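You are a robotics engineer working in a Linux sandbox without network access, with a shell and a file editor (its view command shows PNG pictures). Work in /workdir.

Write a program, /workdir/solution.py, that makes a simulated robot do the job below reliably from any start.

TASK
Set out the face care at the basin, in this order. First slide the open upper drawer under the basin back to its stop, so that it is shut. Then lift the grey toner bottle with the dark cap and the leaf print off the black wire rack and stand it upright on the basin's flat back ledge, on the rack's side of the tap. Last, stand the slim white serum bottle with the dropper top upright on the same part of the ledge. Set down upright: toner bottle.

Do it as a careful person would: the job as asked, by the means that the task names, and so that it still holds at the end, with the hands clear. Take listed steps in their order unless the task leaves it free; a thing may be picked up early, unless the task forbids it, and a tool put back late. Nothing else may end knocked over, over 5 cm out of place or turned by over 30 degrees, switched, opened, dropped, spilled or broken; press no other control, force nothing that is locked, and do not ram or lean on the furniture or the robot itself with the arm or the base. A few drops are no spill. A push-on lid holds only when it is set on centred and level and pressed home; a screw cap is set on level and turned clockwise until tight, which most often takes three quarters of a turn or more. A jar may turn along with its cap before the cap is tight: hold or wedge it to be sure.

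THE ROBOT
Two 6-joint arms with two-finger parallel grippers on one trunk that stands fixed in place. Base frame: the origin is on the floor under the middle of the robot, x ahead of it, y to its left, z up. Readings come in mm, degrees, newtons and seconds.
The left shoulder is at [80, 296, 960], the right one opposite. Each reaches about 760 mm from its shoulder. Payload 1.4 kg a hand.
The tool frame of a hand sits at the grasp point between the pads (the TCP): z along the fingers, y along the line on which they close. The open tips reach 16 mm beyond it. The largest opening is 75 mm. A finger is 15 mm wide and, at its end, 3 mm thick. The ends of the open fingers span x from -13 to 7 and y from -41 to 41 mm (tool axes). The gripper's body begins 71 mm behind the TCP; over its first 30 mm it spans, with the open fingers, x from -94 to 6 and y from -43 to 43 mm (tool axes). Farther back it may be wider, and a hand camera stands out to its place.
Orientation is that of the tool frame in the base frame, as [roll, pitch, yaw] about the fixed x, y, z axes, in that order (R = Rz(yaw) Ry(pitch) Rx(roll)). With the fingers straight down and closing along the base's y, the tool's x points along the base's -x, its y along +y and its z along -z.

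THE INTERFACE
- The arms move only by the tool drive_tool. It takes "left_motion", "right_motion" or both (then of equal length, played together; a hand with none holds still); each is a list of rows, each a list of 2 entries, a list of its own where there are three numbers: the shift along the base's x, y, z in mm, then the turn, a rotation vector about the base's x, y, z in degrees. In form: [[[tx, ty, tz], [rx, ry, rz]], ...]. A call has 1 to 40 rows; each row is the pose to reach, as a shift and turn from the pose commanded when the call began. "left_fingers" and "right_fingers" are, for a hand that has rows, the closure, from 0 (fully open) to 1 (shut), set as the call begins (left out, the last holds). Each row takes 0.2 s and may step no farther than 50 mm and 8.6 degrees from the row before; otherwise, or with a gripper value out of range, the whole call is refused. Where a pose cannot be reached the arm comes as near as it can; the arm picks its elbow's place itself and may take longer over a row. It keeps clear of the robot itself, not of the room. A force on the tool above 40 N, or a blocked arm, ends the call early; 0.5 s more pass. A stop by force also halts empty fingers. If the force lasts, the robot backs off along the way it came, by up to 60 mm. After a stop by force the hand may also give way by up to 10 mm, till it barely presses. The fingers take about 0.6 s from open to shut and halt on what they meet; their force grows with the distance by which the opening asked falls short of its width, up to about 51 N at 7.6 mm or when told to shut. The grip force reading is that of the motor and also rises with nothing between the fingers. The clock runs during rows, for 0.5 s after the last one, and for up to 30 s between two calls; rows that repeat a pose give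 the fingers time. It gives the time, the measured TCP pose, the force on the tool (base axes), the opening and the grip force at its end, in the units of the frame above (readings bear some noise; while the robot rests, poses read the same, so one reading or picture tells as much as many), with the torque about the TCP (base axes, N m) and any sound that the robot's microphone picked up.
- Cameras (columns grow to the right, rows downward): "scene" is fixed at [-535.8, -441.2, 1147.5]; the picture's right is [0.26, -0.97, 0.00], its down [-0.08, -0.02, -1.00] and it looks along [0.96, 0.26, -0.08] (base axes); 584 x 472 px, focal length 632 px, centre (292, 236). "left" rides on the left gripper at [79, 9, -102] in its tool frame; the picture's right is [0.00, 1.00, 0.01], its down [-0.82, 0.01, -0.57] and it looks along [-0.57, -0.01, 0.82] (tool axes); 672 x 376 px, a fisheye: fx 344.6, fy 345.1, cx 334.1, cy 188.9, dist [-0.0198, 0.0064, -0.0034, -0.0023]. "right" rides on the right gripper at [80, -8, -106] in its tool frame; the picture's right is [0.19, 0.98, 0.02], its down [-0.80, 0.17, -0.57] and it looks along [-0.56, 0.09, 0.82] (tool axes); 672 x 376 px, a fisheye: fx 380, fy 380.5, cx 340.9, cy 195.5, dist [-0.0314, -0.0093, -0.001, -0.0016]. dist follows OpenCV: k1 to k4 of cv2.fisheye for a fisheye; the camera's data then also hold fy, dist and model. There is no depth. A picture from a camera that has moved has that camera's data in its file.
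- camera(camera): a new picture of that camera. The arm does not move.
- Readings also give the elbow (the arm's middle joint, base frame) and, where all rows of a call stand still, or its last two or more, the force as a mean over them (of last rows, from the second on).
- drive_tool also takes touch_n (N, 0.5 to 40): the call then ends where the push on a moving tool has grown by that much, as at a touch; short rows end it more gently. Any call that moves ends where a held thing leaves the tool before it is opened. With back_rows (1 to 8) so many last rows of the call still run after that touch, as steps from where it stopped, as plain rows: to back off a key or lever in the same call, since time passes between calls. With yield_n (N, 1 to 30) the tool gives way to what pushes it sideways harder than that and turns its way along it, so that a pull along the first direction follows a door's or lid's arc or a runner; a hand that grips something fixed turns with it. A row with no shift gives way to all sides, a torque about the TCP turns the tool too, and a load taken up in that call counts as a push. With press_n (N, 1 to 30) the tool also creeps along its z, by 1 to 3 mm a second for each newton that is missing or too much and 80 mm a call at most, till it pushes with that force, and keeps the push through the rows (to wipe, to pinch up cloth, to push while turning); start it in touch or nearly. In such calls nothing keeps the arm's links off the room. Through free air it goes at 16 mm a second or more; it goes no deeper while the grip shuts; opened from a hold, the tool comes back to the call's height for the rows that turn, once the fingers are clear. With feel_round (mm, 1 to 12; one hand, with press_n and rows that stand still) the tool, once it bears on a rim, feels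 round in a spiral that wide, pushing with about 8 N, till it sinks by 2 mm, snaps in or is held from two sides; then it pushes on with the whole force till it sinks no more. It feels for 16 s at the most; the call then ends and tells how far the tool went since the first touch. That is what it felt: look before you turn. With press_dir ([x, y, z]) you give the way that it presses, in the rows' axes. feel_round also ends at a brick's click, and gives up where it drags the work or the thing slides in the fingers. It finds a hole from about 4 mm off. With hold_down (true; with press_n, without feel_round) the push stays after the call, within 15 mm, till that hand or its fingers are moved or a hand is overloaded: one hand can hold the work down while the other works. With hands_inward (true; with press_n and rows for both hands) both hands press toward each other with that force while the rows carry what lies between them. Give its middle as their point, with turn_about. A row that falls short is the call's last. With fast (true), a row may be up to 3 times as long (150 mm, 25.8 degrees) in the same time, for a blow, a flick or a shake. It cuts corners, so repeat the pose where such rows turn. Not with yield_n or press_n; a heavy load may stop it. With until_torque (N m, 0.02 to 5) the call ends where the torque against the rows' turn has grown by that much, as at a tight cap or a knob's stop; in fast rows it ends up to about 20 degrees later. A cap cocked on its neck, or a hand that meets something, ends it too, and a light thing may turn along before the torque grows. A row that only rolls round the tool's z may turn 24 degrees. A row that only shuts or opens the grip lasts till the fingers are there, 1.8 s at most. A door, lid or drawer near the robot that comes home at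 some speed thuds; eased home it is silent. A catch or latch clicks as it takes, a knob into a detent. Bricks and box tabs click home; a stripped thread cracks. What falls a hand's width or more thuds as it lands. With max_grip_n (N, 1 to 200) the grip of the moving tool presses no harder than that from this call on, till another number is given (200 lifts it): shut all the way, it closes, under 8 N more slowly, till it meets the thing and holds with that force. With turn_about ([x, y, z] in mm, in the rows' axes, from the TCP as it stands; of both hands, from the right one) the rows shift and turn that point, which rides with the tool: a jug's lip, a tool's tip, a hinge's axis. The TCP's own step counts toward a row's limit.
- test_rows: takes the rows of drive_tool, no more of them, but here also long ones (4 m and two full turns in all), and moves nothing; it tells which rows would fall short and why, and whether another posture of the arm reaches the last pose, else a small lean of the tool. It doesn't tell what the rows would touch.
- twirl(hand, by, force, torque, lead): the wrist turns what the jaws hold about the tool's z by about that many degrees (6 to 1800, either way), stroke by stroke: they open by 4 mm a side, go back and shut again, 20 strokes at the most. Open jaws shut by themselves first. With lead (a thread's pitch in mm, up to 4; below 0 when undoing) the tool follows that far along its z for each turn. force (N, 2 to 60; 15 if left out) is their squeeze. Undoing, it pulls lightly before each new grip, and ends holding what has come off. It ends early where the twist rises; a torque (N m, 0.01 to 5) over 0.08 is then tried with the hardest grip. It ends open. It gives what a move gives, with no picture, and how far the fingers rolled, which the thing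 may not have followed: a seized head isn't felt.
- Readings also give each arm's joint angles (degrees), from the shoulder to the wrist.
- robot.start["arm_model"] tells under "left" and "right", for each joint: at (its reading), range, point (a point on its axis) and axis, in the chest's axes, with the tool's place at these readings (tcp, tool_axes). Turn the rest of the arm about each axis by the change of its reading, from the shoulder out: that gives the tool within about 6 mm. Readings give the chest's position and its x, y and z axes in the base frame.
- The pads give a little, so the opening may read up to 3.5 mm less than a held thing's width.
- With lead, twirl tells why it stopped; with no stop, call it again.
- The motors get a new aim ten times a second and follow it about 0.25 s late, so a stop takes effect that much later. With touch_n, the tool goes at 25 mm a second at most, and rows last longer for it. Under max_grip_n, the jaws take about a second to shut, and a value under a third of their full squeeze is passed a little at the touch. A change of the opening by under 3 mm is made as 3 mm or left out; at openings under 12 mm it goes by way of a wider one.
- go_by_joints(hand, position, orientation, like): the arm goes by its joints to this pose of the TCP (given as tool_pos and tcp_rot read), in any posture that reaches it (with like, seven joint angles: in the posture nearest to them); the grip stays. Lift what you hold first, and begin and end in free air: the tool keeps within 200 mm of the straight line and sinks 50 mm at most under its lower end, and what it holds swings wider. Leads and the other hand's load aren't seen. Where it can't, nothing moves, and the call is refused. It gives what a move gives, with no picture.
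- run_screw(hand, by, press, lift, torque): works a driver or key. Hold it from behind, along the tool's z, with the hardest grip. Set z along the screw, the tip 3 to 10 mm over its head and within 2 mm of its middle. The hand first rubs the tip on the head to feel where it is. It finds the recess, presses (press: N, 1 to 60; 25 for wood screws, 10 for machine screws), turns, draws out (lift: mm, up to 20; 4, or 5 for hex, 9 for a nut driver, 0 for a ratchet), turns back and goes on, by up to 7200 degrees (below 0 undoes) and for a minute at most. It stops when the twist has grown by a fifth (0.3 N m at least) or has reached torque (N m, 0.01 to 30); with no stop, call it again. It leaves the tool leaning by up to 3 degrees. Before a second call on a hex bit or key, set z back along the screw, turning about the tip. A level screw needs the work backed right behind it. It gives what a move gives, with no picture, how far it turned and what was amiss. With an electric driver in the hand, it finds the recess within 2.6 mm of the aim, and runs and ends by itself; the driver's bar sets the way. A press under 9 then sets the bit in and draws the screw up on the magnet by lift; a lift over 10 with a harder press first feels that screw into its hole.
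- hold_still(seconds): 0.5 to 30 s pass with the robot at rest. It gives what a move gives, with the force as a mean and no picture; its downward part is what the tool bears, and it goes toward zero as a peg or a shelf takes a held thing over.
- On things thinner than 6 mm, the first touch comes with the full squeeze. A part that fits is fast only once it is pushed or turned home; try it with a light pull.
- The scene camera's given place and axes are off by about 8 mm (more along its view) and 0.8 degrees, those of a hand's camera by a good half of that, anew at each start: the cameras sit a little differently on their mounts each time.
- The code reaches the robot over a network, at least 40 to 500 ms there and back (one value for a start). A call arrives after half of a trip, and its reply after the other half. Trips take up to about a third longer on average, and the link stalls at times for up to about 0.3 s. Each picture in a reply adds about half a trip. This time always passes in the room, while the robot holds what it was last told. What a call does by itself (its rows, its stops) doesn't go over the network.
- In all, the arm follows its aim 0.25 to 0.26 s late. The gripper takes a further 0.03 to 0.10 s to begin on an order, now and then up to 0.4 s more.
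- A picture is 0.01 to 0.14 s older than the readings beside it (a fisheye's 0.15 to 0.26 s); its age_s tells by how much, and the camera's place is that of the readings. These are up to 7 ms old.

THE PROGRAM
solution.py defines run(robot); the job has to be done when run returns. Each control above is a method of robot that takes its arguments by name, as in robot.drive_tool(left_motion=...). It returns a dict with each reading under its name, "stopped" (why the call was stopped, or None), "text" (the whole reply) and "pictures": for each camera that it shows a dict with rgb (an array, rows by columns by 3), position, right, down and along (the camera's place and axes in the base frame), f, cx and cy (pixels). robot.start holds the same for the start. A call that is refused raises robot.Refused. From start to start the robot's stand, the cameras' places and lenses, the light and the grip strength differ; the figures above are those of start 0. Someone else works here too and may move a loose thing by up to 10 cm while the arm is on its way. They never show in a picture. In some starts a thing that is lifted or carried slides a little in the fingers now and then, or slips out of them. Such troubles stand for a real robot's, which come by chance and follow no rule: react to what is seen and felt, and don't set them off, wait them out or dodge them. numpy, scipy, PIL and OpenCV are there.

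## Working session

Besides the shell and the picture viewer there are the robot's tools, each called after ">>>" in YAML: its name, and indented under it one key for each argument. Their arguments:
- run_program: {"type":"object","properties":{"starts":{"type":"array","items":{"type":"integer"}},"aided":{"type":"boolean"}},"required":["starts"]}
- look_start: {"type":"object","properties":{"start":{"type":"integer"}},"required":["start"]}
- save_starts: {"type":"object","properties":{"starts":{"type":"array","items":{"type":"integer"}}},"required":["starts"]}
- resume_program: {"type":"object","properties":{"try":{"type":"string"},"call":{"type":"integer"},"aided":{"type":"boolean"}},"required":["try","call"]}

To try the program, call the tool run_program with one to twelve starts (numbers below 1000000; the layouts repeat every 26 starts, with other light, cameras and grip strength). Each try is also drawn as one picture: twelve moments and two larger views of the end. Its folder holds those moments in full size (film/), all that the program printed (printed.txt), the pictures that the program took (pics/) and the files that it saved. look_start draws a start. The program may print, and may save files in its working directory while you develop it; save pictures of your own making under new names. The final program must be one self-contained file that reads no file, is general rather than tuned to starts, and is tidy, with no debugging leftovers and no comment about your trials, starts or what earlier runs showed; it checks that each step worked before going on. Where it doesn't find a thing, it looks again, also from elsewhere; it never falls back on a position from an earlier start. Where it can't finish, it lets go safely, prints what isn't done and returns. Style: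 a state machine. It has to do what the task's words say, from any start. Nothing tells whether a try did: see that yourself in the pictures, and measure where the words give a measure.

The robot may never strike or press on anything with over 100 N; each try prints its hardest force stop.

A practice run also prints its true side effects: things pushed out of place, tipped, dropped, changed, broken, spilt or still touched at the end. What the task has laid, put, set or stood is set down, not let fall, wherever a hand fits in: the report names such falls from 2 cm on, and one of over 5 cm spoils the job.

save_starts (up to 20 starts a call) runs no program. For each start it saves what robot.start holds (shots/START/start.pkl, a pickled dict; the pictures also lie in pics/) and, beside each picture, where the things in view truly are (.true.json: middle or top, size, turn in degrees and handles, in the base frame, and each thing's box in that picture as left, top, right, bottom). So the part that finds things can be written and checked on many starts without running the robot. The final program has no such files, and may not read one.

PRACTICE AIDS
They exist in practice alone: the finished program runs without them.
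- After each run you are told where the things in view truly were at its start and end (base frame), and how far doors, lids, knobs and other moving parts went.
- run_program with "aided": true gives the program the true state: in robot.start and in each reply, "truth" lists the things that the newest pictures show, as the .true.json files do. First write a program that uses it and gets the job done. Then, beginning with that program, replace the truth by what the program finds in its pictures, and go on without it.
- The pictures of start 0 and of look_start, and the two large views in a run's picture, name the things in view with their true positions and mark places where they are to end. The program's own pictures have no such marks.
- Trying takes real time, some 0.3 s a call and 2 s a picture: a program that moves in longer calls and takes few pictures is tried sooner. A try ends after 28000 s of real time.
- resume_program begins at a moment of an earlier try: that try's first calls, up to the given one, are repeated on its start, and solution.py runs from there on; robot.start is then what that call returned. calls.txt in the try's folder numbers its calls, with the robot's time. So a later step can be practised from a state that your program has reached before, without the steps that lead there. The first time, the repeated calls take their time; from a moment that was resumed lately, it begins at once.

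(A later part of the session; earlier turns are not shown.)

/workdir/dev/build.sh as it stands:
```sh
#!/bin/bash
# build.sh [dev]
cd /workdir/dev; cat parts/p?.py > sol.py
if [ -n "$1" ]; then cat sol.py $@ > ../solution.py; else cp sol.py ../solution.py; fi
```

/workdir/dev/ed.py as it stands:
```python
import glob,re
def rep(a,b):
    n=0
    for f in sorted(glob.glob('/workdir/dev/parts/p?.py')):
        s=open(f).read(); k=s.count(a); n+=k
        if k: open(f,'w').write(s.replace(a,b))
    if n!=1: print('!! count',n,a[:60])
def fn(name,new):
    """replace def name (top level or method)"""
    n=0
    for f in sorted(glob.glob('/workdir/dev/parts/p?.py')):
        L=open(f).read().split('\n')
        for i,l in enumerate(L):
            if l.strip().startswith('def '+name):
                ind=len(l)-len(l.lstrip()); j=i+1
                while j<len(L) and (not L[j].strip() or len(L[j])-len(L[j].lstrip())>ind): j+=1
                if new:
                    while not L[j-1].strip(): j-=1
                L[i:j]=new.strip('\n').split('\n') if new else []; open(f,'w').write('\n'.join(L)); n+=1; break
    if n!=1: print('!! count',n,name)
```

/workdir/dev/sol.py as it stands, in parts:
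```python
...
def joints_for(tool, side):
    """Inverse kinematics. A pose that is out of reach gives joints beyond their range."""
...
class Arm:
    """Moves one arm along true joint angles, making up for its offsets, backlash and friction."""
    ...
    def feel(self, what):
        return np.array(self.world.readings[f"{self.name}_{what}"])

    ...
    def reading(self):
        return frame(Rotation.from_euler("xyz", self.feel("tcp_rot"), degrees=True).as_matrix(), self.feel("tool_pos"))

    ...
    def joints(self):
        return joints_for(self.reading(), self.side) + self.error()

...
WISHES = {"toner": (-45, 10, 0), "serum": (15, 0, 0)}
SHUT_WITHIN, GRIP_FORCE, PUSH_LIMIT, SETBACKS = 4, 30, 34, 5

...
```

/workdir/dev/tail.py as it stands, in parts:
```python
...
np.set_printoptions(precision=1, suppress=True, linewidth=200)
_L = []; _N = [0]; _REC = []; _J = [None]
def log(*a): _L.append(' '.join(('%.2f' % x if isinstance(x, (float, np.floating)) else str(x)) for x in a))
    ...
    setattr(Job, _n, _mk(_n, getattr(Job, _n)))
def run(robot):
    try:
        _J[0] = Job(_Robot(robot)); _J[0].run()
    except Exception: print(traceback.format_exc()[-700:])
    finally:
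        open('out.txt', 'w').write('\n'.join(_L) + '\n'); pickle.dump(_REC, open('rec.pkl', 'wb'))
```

View /tmp/a.png

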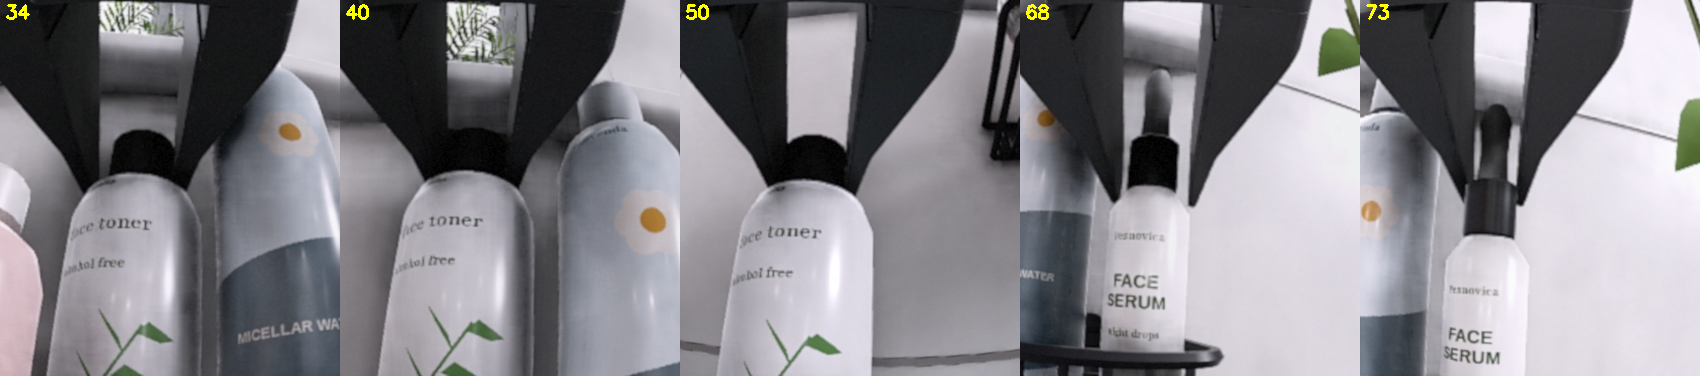

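```bash
cd /workdir/dev; python - <<'E'
s=open('tail.py').read()
s=s.replace("        snd = [","""            if _J[0].todo and t['name'] == f'face {_J[0].todo[0]} bottle' and t['centre'][2] > 700 and self.gap < 45:
                d = np.array(t['centre']) - self.reading()[:3, 3]
                if k.get('max_grip_n'): _G[:] = [d @ self.reading()[:3, :3]]
                if _G and self.feel('finger_force') > 5: tr += f" slid {d @ self.reading()[:3, :3] - _G[0]} tilt {t['tilt']}"
        snd = [""").replace("_L = [];","_G = []; _JL = []; _L = [];")
s=s.replace("def run(robot):","""_fo = Arm.follow
def _follow(self, path, *a, **k):
    q = self.joints(); _fo(self, path, *a, **k)
    _JL.append((len(_REC) - 1, q, path[-1], self.joints(), joints_for(self.sent, self.side) - joints_for(self.reading(), self.side), self.way, self.sag, self.friction))
Arm.follow = _follow
def run(robot):""").replace("pickle.dump(_REC","pickle.dump(_JL, open('jl.pkl', 'wb')); pickle.dump(_REC")
s=s.replace("write('\\n'.join(_L) + '\\n')","write(__import__('re').sub(' +', ' ', '\\n'.join(_L)).replace('[ ', '[').replace('array', '') + '\\n')")
open('tail.py','w').write(s)
from ed import *
rep("4, 30, 34, 5","4, 200, 34, 5")
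E
./build.sh tail.py
```

```text
(no output)
```

>>> run_program:
  starts: [2,0,1,7,12,18]
  aided: true

```text
start 2: the program ran to its end; ended at 187 s after 92 calls; force stops 0; side effects: none; picture: runs/008_start2/film.png
truly, at the start (base frame, mm): upper vanity drawer middle [627.0, -63.0, 599.0], slid to 80.0 (shut 0.0, open 290.0); face toner bottle middle [654.0, -516.0, 1071.0], turned -162.0 degrees; basin ledge top [695.0, -430.0, 847.0], turned -142.0 degrees; face serum bottle middle [565.0, -535.0, 1075.0], turned -170.0 degrees; face cleanser bottle pump middle [280.0, -439.0, 700.0], slid to -0.0 (shut 0.0, open 14.0); pothos vine middle [478.0, -549.0, 834.0], turned to 0.0 degrees (shut -25.0, open 25.0); hair oil bottle pump middle [340.0, -494.0, 708.0], slid to -0.0 (shut 0.0, open 14.0); face toner bottle middle [353.0, -312.0, 625.0], turned -172.0 degrees; self tan tube middle [412.0, -397.0, 626.0], turned -167.0 degrees; hair mask jar middle [315.0, -371.0, 607.0], turned -172.0 degrees; door handle middle [578.0, 334.0, 1018.0], turned to -0.0 degrees (shut 0.0, open 40.0); oak door middle [438.0, 581.0, 995.0], turned to 9.0 degrees (shut 0.0, open 100.0); mascara middle [382.0, -465.0, 605.0], turned -142.0 degrees; face cleanser pump bottle middle [280.0, -444.0, 610.0], turned -172.0 degrees; travel shampoo bottle middle [649.0, -462.0, 1045.0], turned -180.0 degrees; pothos vine middle [480.0, -549.0, 1103.0], turned to 0.0 degrees (shut -25.0, open 25.0)
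truly, at the end (base frame, mm): upper vanity drawer middle [677.0, -126.0, 599.0], slid to -0.0 (shut 0.0, open 290.0); face toner bottle middle [738.0, -411.0, 906.0], turned -148.0 degrees; basin ledge top [695.0, -430.0, 847.0], turned -142.0 degrees; face serum bottle middle [673.0, -436.0, 910.0], turned -158.0 degrees; travel shampoo bottle middle [649.0, -462.0, 1045.0], turned -180.0 degrees; micellar water bottle middle [611.0, -533.0, 1095.0], turned -162.0 degrees; pothos vine middle [480.0, -549.0, 1103.0], turned to 0.0 degrees (shut -25.0, open 25.0); pothos vine middle [478.0, -549.0, 834.0], turned to 0.0 degrees (shut -25.0, open 25.0); basin mixer collar middle [834.0, -322.0, 959.0], turned to 90.0 degrees (shut 0.0, open 90.0); basin tap lever middle [835.0, -320.0, 987.0], turned to -0.0 degrees (shut 0.0, open 25.0); basin plug middle [739.0, -207.0, 786.0], slid to -0.0 (shut 0.0, open 18.0); door handle middle [578.0, 334.0, 1018.0], turned to -0.0 degrees (shut 0.0, open 40.0); oak door middle [438.0, 581.0, 995.0], turned to 9.0 degrees (shut 0.0, open 100.0); sea shell middle [802.0, -453.0, 1245.0], turned -51.0 degrees; hair oil bottle pump middle [340.0, -494.0, 708.0], slid to -0.0 (shut 0.0, open 14.0); self tan tube middle [412.0, -397.0, 626.0], turned -167.0 degrees
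truly, parts that move: upper vanity drawer slides from 0 (shut) to 290 (open) mm: 80 at the start, -0 to 80 on the way, -0 at the end; face cleanser bottle pump slides from 0 (shut) to 14 (open) mm: -0 at the start, -0 to -0 on the way, -0 at the end; pothos vine turns from -25 (shut) to 25 (open) degrees: 0 at the start, 0 to 0 on the way, 0 at the end; hair oil bottle pump slides from 0 (shut) to 14 (open) mm: -0 at the start, -0 to -0 on the way, -0 at the end; door handle turns from 0 (shut) to 40 (open) degrees: -0 at the start, -0 to -0 on the way, -0 at the end; oak door turns from 0 (shut) to 100 (open) degrees: 9 at the start, 9 to 9 on the way, 9 at the end; pothos vine turns from -25 (shut) to 25 (open) degrees: 0 at the start, 0 to 0 on the way, 0 at the end; basin tap lever turns from 0 (shut) to 25 (open) degrees: -0 at the start, -0 to -0 on the way, -0 at the end

start 0: the program ran to its end; ended at 202 s after 100 calls; force stops 0; side effects: none; picture: runs/008_start0/film.png
truly, at the start (base frame, mm): upper vanity drawer middle [488.0, -54.0, 599.0], slid to 80.0 (shut 0.0, open 290.0); face toner bottle middle [536.0, -504.0, 1071.0], turned -159.0 degrees; basin ledge top [573.0, -417.0, 847.0], turned -139.0 degrees; face serum bottle middle [443.0, -533.0, 1073.0], turned -152.0 degrees; pothos vine middle [362.0, -546.0, 834.0], turned to 0.0 degrees (shut -25.0, open 25.0); travel shampoo bottle middle [525.0, -455.0, 1045.0], turned -129.0 degrees; basin plug middle [606.0, -192.0, 785.0], slid to -0.0 (shut 0.0, open 18.0); self tan tube middle [288.0, -398.0, 625.0], turned -164.0 degrees; hair oil bottle pump middle [221.0, -498.0, 707.0], slid to -0.0 (shut 0.0, open 14.0); micellar water bottle middle [493.0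, -524.0, 1096.0], turned -159.0 degrees; basin mixer collar middle [706.0, -303.0, 959.0], turned to 90.0 degrees (shut 0.0, open 90.0); face toner bottle middle [226.0, -315.0, 621.0], turned -169.0 degrees; pothos vine middle [364.0, -546.0, 1102.0], turned to 0.0 degrees (shut -25.0, open 25.0); basin tap lever middle [708.0, -300.0, 986.0], turned to -0.0 degrees (shut 0.0, open 25.0); hair mask jar middle [190.0, -377.0, 604.0], turned -169.0 degrees; mascara middle [262.0, -467.0, 600.0], turned -139.0 degrees
truly, at the end (base frame, mm): upper vanity drawer middle [540.0, -114.0, 599.0], slid to -0.0 (shut 0.0, open 290.0); face toner bottle middle [612.0, -403.0, 907.0], turned -139.0 degrees; basin ledge top [573.0, -417.0, 847.0], turned -139.0 degrees; face serum bottle middle [553.0, -421.0, 909.0], turned -141.0 degrees; travel shampoo bottle middle [525.0, -455.0, 1045.0], turned -129.0 degrees; micellar water bottle middle [493.0, -524.0, 1096.0], turned -159.0 degrees; pothos vine middle [364.0, -546.0, 1102.0], turned to 0.0 degrees (shut -25.0, open 25.0); pothos vine middle [362.0, -546.0, 834.0], turned to 0.0 degrees (shut -25.0, open 25.0); basin mixer collar middle [706.0, -303.0, 959.0], turned to 90.0 degrees (shut 0.0, open 90.0); basin tap lever middle [708.0, -300.0, 986.0], turned to -0.0 degrees (shut 0.0, open 25.0); basin plug middle [606.0, -192.0, 785.0], slid to -0.0 (shut 0.0, open 18.0); sea shell middle [662.0, -446.0, 1229.0], turned -178.0 degrees; votive candle middle [548.0, -565.0, 1241.0], turned 176.0 degrees; oak door middle [268.0, 580.0, 995.0], turned to 9.0 degrees (shut 0.0, open 100.0); pothos vine middle [369.0, -543.0, 1334.0], turned to -0.0 degrees (shut -25.0, open 25.0); potted fern middle [659.0, -552.0,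 1314.0], turned -112.0 degrees
truly, parts that move: upper vanity drawer slides from 0 (shut) to 290 (open) mm: 80 at the start, -0 to 80 on the way, -0 at the end; pothos vine turns from -25 (shut) to 25 (open) degrees: 0 at the start, 0 to 0 on the way, 0 at the end; basin plug slides from 0 (shut) to 18 (open) mm: -0 at the start, -0 to -0 on the way, -0 at the end; hair oil bottle pump slides from 0 (shut) to 14 (open) mm: -0 at the start, -0 to -0 on the way, -0 at the end; basin mixer collar turns from 0 (shut) to 90 (open) degrees: 90 at the start, 90 to 90 on the way, 90 at the end; pothos vine turns from -25 (shut) to 25 (open) degrees: 0 at the start, 0 to 0 on the way, 0 at the end; basin tap lever turns from 0 (shut) to 25 (open) degrees: -0 at the start, -0 to -0 on the way, -0 at the end; pothos vine turns from -25 (shut) to 25 (open) degrees: -0 at the start, -0 to -0 on the way, -0 at the end

start 1: the program ran to its end; ended at 197 s after 99 calls; force stops 0; side effects: none; picture: runs/008_start1/film.png
truly, at the start (base frame, mm): upper vanity drawer middle [470.0, -457.0, 608.0], slid to 80.0 (shut 0.0, open 290.0); face toner bottle middle [173.0, -800.0, 1081.0], turned 154.0 degrees; basin ledge top [262.0, -767.0, 856.0], turned 174.0 degrees; face serum bottle middle [99.0, -750.0, 1083.0], turned 144.0 degrees; pothos vine middle [23.0, -700.0, 843.0], turned to 0.0 degrees (shut -25.0, open 25.0); travel shampoo bottle middle [204.0, -760.0, 1054.0], turned 130.0 degrees; basin plug middle [449.0, -638.0, 795.0], slid to -0.0 (shut 0.0, open 18.0); micellar water bottle middle [132.0, -781.0, 1102.0], turned 170.0 degrees; hair oil bottle pump middle [-37.0, -565.0, 717.0], slid to -0.0 (shut 0.0, open 14.0);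 self tan tube middle [82.0, -545.0, 635.0], turned 149.0 degrees; pothos vine middle [25.0, -702.0, 1112.0], turned to 0.0 degrees (shut -25.0, open 25.0); basin mixer collar middle [436.0, -787.0, 968.0], turned to 90.0 degrees (shut 0.0, open 90.0); basin tap lever middle [439.0, -786.0, 996.0], turned to -0.0 degrees (shut 0.0, open 25.0); face cleanser bottle pump middle [-42.0, -483.0, 709.0], slid to -0.0 (shut 0.0, open 14.0); face toner bottle middle [100.0, -444.0, 631.0], turned 144.0 degrees; mascara middle [13.0, -573.0, 607.0], turned 174.0 degrees
truly, at the end (base frame, mm): upper vanity drawer middle [461.0, -537.0, 608.0], slid to 0.0 (shut 0.0, open 290.0); face toner bottle middle [309.0, -782.0, 917.0], turned 167.0 degrees; basin ledge top [262.0, -767.0, 856.0], turned 174.0 degrees; face serum bottle middle [247.0, -756.0, 919.0], turned 145.0 degrees; basin plug middle [449.0, -638.0, 795.0], slid to -0.0 (shut 0.0, open 18.0); basin mixer collar middle [436.0, -787.0, 968.0], turned to 90.0 degrees (shut 0.0, open 90.0); basin tap lever middle [439.0, -786.0, 996.0], turned to -0.0 degrees (shut 0.0, open 25.0); travel shampoo bottle middle [204.0, -760.0, 1054.0], turned 130.0 degrees; micellar water bottle middle [131.0, -781.0, 1102.0], turned 170.0 degrees; pothos vine middle [23.0, -700.0, 843.0], turned to 0.0 degrees (shut -25.0, open 25.0); pothos vine middle [25.0, -702.0, 1112.0], turned to 0.0 degrees (shut -25.0, open 25.0); face toner bottle middle [100.0, -444.0, 631.0], turned 144.0 degrees; self tan tube middle [82.0, -545.0, 635.0], turned 149.0 degrees; oak door middle [784.0, 135.0, 1004.0], turned to 9.0 degrees (shut 0.0, open 100.0); sea shell middle [319.0, -849.0, 1238.0], turned 112.0 degrees
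truly, parts that move: upper vanity drawer slides from 0 (shut) to 290 (open) mm: 80 at the start, -0 to 80 on the way, 0 at the end; pothos vine turns from -25 (shut) to 25 (open) degrees: 0 at the start, 0 to 0 on the way, 0 at the end; basin plug slides from 0 (shut) to 18 (open) mm: -0 at the start, -0 to -0 on the way, -0 at the end; hair oil bottle pump slides from 0 (shut) to 14 (open) mm: -0 at the start, -0 to -0 on the way, -0 at the end; pothos vine turns from -25 (shut) to 25 (open) degrees: 0 at the start, 0 to 0 on the way, 0 at the end; basin mixer collar turns from 0 (shut) to 90 (open) degrees: 90 at the start, 90 to 90 on the way, 90 at the end; basin tap lever turns from 0 (shut) to 25 (open) degrees: -0 at the start, -0 to -0 on the way, -0 at the end; face cleanser bottle pump slides from 0 (shut) to 14 (open) mm: -0 at the start, -0 to -0 on the way, -0 at the end

start 7: the program ran to its end; ended at 241 s after 99 calls; force stops 0; side effects: none; picture: runs/008_start7/film.png
truly, at the start (base frame, mm): upper vanity drawer middle [554.0, -372.0, 605.0], slid to 80.0 (shut 0.0, open 290.0); face toner bottle middle [315.0, -755.0, 1076.0], turned 163.0 degrees; basin ledge top [397.0, -710.0, 854.0], turned -177.0 degrees; face serum bottle middle [225.0, -720.0, 1077.0], turned -179.0 degrees; basin plug middle [562.0, -553.0, 792.0], slid to -0.0 (shut 0.0, open 18.0); face toner bottle middle [186.0, -416.0, 627.0], turned 153.0 degrees; oak door middle [772.0, 263.0, 1002.0], turned to 9.0 degrees (shut 0.0, open 100.0); self tan tube middle [185.0, -519.0, 636.0], turned 158.0 degrees; hair mask jar middle [121.0, -442.0, 618.0], turned 153.0 degrees; travel shampoo bottle middle [339.0, -708.0, 1052.0], turned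 -170.0 degrees; basin mixer collar middle [572.0, -702.0, 966.0], turned to 90.0 degrees (shut 0.0, open 90.0)
truly, at the end (base frame, mm): upper vanity drawer middle [558.0, -451.0, 605.0], slid to -0.0 (shut 0.0, open 290.0); face toner bottle middle [444.0, -717.0, 912.0], turned 173.0 degrees; basin ledge top [397.0, -710.0, 854.0], turned -177.0 degrees; face serum bottle middle [386.0, -706.0, 913.0], turned 173.0 degrees; travel shampoo bottle middle [339.0, -708.0, 1052.0], turned -170.0 degrees; basin plug middle [562.0, -553.0, 792.0], slid to -0.0 (shut 0.0, open 18.0); basin mixer collar middle [572.0, -702.0, 966.0], turned to 90.0 degrees (shut 0.0, open 90.0); basin tap lever middle [575.0, -701.0, 993.0], turned to -0.0 degrees (shut 0.0, open 25.0); micellar water bottle middle [269.0, -741.0, 1098.0], turned 179.0 degrees; pothos vine middle [152.0, -682.0, 1109.0], turned to 0.0 degrees (shut -25.0, open 25.0); pothos vine middle [151.0, -681.0, 841.0], turned to 0.0 degrees (shut -25.0, open 25.0); oak door middle [772.0, 263.0, 1002.0], turned to 9.0 degrees (shut 0.0, open 100.0); sea shell middle [448.0, -794.0, 1236.0], turned 91.0 degrees; votive candle middle [342.0, -810.0, 1248.0], turned -140.0 degrees; self tan tube middle [185.0, -519.0, 636.0], turned 158.0 degrees; face toner bottle middle [186.0, -416.0, 627.0], turned 153.0 degrees
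truly, parts that move: upper vanity drawer slides from 0 (shut) to 290 (open) mm: 80 at the start, -0 to 80 on the way, -0 at the end; basin plug slides from 0 (shut) to 18 (open) mm: -0 at the start, -0 to -0 on the way, -0 at the end; oak door turns from 0 (shut) to 100 (open) degrees: 9 at the start, 9 to 9 on the way, 9 at the end; basin mixer collar turns from 0 (shut) to 90 (open) degrees: 90 at the start, 90 to 90 on the way, 90 at the end; pothos vine turns from -25 (shut) to 25 (open) degrees: 0 at the start, 0 to 0 on the way, 0 at the end; basin tap lever turns from 0 (shut) to 25 (open) degrees: -0 at the start, -0 to -0 on the way, -0 at the end; pothos vine turns from -25 (shut) to 25 (open) degrees: 0 at the start, 0 to 0 on the way, 0 at the end; pothos vine turns from -25 (shut) to 25 (open) degrees: -0 at the start, -0 to -0 on the way, -0 at the end

start 12: the program ran to its end; ended at 254 s after 105 calls; force stops 0; side effects: none; picture: runs/008_start12/film.png
truly, at the start (base frame, mm): upper vanity drawer middle [554.0, -45.0, 607.0], slid to 80.0 (shut 0.0, open 290.0); face toner bottle middle [597.0, -496.0, 1077.0], turned -159.0 degrees; basin ledge top [636.0, -409.0, 855.0], turned -139.0 degrees; face serum bottle middle [514.0, -519.0, 1079.0], turned -171.0 degrees; door handle middle [489.0, 350.0, 1026.0], turned to -0.0 degrees (shut 0.0, open 40.0); pothos vine middle [423.0, -536.0, 842.0], turned to 0.0 degrees (shut -25.0, open 25.0); hair oil bottle pump middle [283.0, -487.0, 716.0], slid to -0.0 (shut 0.0, open 14.0); self tan tube middle [351.0, -386.0, 633.0], turned -164.0 degrees; face cleanser bottle pump middle [220.0, -434.0, 708.0], slid to -0.0 (shut 0.0, open 14.0); face toner bottle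 middle [289.0, -304.0, 631.0], turned -169.0 degrees; travel shampoo bottle middle [591.0, -448.0, 1052.0], turned 177.0 degrees; hair mask jar middle [253.0, -365.0, 619.0], turned -169.0 degrees; basin plug middle [671.0, -184.0, 794.0], slid to -0.0 (shut 0.0, open 18.0); hand cream tube middle [543.0, -282.0, 609.0], turned -141.0 degrees; pothos vine middle [425.0, -536.0, 1110.0], turned to 0.0 degrees (shut -25.0, open 25.0); mascara middle [324.0, -456.0, 608.0], turned -139.0 degrees
truly, at the end (base frame, mm): upper vanity drawer middle [606.0, -106.0, 607.0], slid to -0.0 (shut 0.0, open 290.0); face toner bottle middle [675.0, -389.0, 912.0], turned -150.0 degrees; basin ledge top [636.0, -409.0, 855.0], turned -139.0 degrees; face serum bottle middle [614.0, -411.0, 915.0], turned -153.0 degrees; travel shampoo bottle middle [591.0, -448.0, 1052.0], turned 177.0 degrees; door handle middle [489.0, 350.0, 1026.0], turned to -0.0 degrees (shut 0.0, open 40.0); micellar water bottle middle [556.0, -529.0, 1105.0], turned 143.0 degrees; pothos vine middle [423.0, -536.0, 842.0], turned to 0.0 degrees (shut -25.0, open 25.0); basin mixer collar middle [770.0, -296.0, 967.0], turned to 90.0 degrees (shut 0.0, open 90.0); basin tap lever middle [771.0, -294.0, 994.0], turned to -0.0 degrees (shut 0.0, open 25.0); basin plug middle [671.0, -184.0, 794.0], slid to -0.0 (shut 0.0, open 18.0); pothos vine middle [425.0, -536.0, 1110.0], turned to 0.0 degrees (shut -25.0, open 25.0); sea shell middle [699.0, -464.0, 1238.0], turned -152.0 degrees; hand cream tube middle [597.0, -345.0, 609.0], turned -141.0 degrees; roll-on middle [640.0, -310.0, 605.0], turned -163.0 degrees; self tan tube middle [351.0, -386.0, 633.0], turned -164.0 degrees
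truly, parts that move: upper vanity drawer slides from 0 (shut) to 290 (open) mm: 80 at the start, -0 to 80 on the way, -0 at the end; door handle turns from 0 (shut) to 40 (open) degrees: -0 at the start, -0 to -0 on the way, -0 at the end; pothos vine turns from -25 (shut) to 25 (open) degrees: 0 at the start, 0 to 0 on the way, 0 at the end; hair oil bottle pump slides from 0 (shut) to 14 (open) mm: -0 at the start, -0 to -0 on the way, -0 at the end; face cleanser bottle pump slides from 0 (shut) to 14 (open) mm: -0 at the start, -0 to -0 on the way, -0 at the end; basin plug slides from 0 (shut) to 18 (open) mm: -0 at the start, -0 to -0 on the way, -0 at the end; pothos vine turns from -25 (shut) to 25 (open) degrees: 0 at the start, 0 to 0 on the way, 0 at the end; oak door turns from 0 (shut) to 100 (open) degrees: 9 at the start, 9 to 9 on the way, 9 at the end

start 18: the program ran to its end; ended at 212 s after 97 calls; force stops 0; side effects: none; picture: runs/008_start18/film.png
truly, at the start (base frame, mm): upper vanity drawer middle [622.0, 14.0, 597.0], slid to 80.0 (shut 0.0, open 290.0); face toner bottle middle [682.0, -435.0, 1071.0], turned -157.0 degrees; basin ledge top [717.0, -347.0, 845.0], turned -137.0 degrees; face serum bottle middle [600.0, -460.0, 1072.0], turned -155.0 degrees; pothos vine middle [509.0, -481.0, 832.0], turned to 0.0 degrees (shut -25.0, open 25.0); door handle middle [543.0, 406.0, 1016.0], turned to -0.0 degrees (shut 0.0, open 40.0); face cleanser bottle pump middle [303.0, -386.0, 698.0], slid to -0.0 (shut 0.0, open 14.0); hair oil bottle pump middle [367.0, -437.0, 706.0], slid to -0.0 (shut 0.0, open 14.0); self tan tube middle [432.0, -334.0, 623.0], turned -162.0 degrees; hair mask jar middle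 [334.0, -316.0, 612.0], turned -167.0 degrees; face toner bottle middle [367.0, -254.0, 620.0], turned -167.0 degrees; mascara middle [407.0, -405.0, 604.0], turned -137.0 degrees; pothos vine middle [511.0, -481.0, 1100.0], turned to 0.0 degrees (shut -25.0, open 25.0); face cleanser pump bottle middle [304.0, -391.0, 608.0], turned -167.0 degrees; hair oil pump bottle middle [368.0, -441.0, 612.0], turned -177.0 degrees; travel shampoo bottle middle [672.0, -386.0, 1042.0], turned -166.0 degrees
truly, at the end (base frame, mm): upper vanity drawer middle [677.0, -44.0, 597.0], slid to -0.0 (shut 0.0, open 290.0); face toner bottle middle [757.0, -325.0, 906.0], turned -137.0 degrees; basin ledge top [717.0, -347.0, 845.0], turned -137.0 degrees; face serum bottle middle [699.0, -352.0, 908.0], turned -156.0 degrees; travel shampoo bottle middle [672.0, -386.0, 1042.0], turned -166.0 degrees; door handle middle [543.0, 406.0, 1016.0], turned to -0.0 degrees (shut 0.0, open 40.0); micellar water bottle middle [643.0, -467.0, 1096.0], turned -156.0 degrees; basin mixer collar middle [847.0, -229.0, 957.0], turned to 90.0 degrees (shut 0.0, open 90.0); basin tap lever middle [849.0, -226.0, 984.0], turned to -0.0 degrees (shut 0.0, open 25.0); pothos vine middle [511.0, -481.0, 1100.0], turned to 0.0 degrees (shut -25.0, open 25.0); basin plug middle [744.0, -121.0, 784.0], slid to -0.0 (shut 0.0, open 18.0); pothos vine middle [509.0, -481.0, 832.0], turned to 0.0 degrees (shut -25.0, open 25.0); oak door middle [386.0, 642.0, 993.0], turned to 9.0 degrees (shut 0.0, open 100.0); sea shell middle [806.0, -369.0, 1228.0], turned 160.0 degrees; hair oil bottle pump middle [367.0, -437.0, 706.0], slid to -0.0 (shut 0.0, open 14.0); hand cream tube middle [677.0, -285.0,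 603.0], turned -138.0 degrees
truly, parts that move: upper vanity drawer slides from 0 (shut) to 290 (open) mm: 80 at the start, -0 to 80 on the way, -0 at the end; pothos vine turns from -25 (shut) to 25 (open) degrees: 0 at the start, 0 to 0 on the way, 0 at the end; door handle turns from 0 (shut) to 40 (open) degrees: -0 at the start, -0 to -0 on the way, -0 at the end; face cleanser bottle pump slides from 0 (shut) to 14 (open) mm: -0 at the start, -0 to -0 on the way, -0 at the end; hair oil bottle pump slides from 0 (shut) to 14 (open) mm: -0 at the start, -0 to -0 on the way, -0 at the end; pothos vine turns from -25 (shut) to 25 (open) degrees: 0 at the start, 0 to 0 on the way, 0 at the end; oak door turns from 0 (shut) to 100 (open) degrees: 9 at the start, 9 to 9 on the way, 9 at the end; basin plug slides from 0 (shut) to 18 (open) mm: -0 at the start, -0 to -0 on the way, -0 at the end
```

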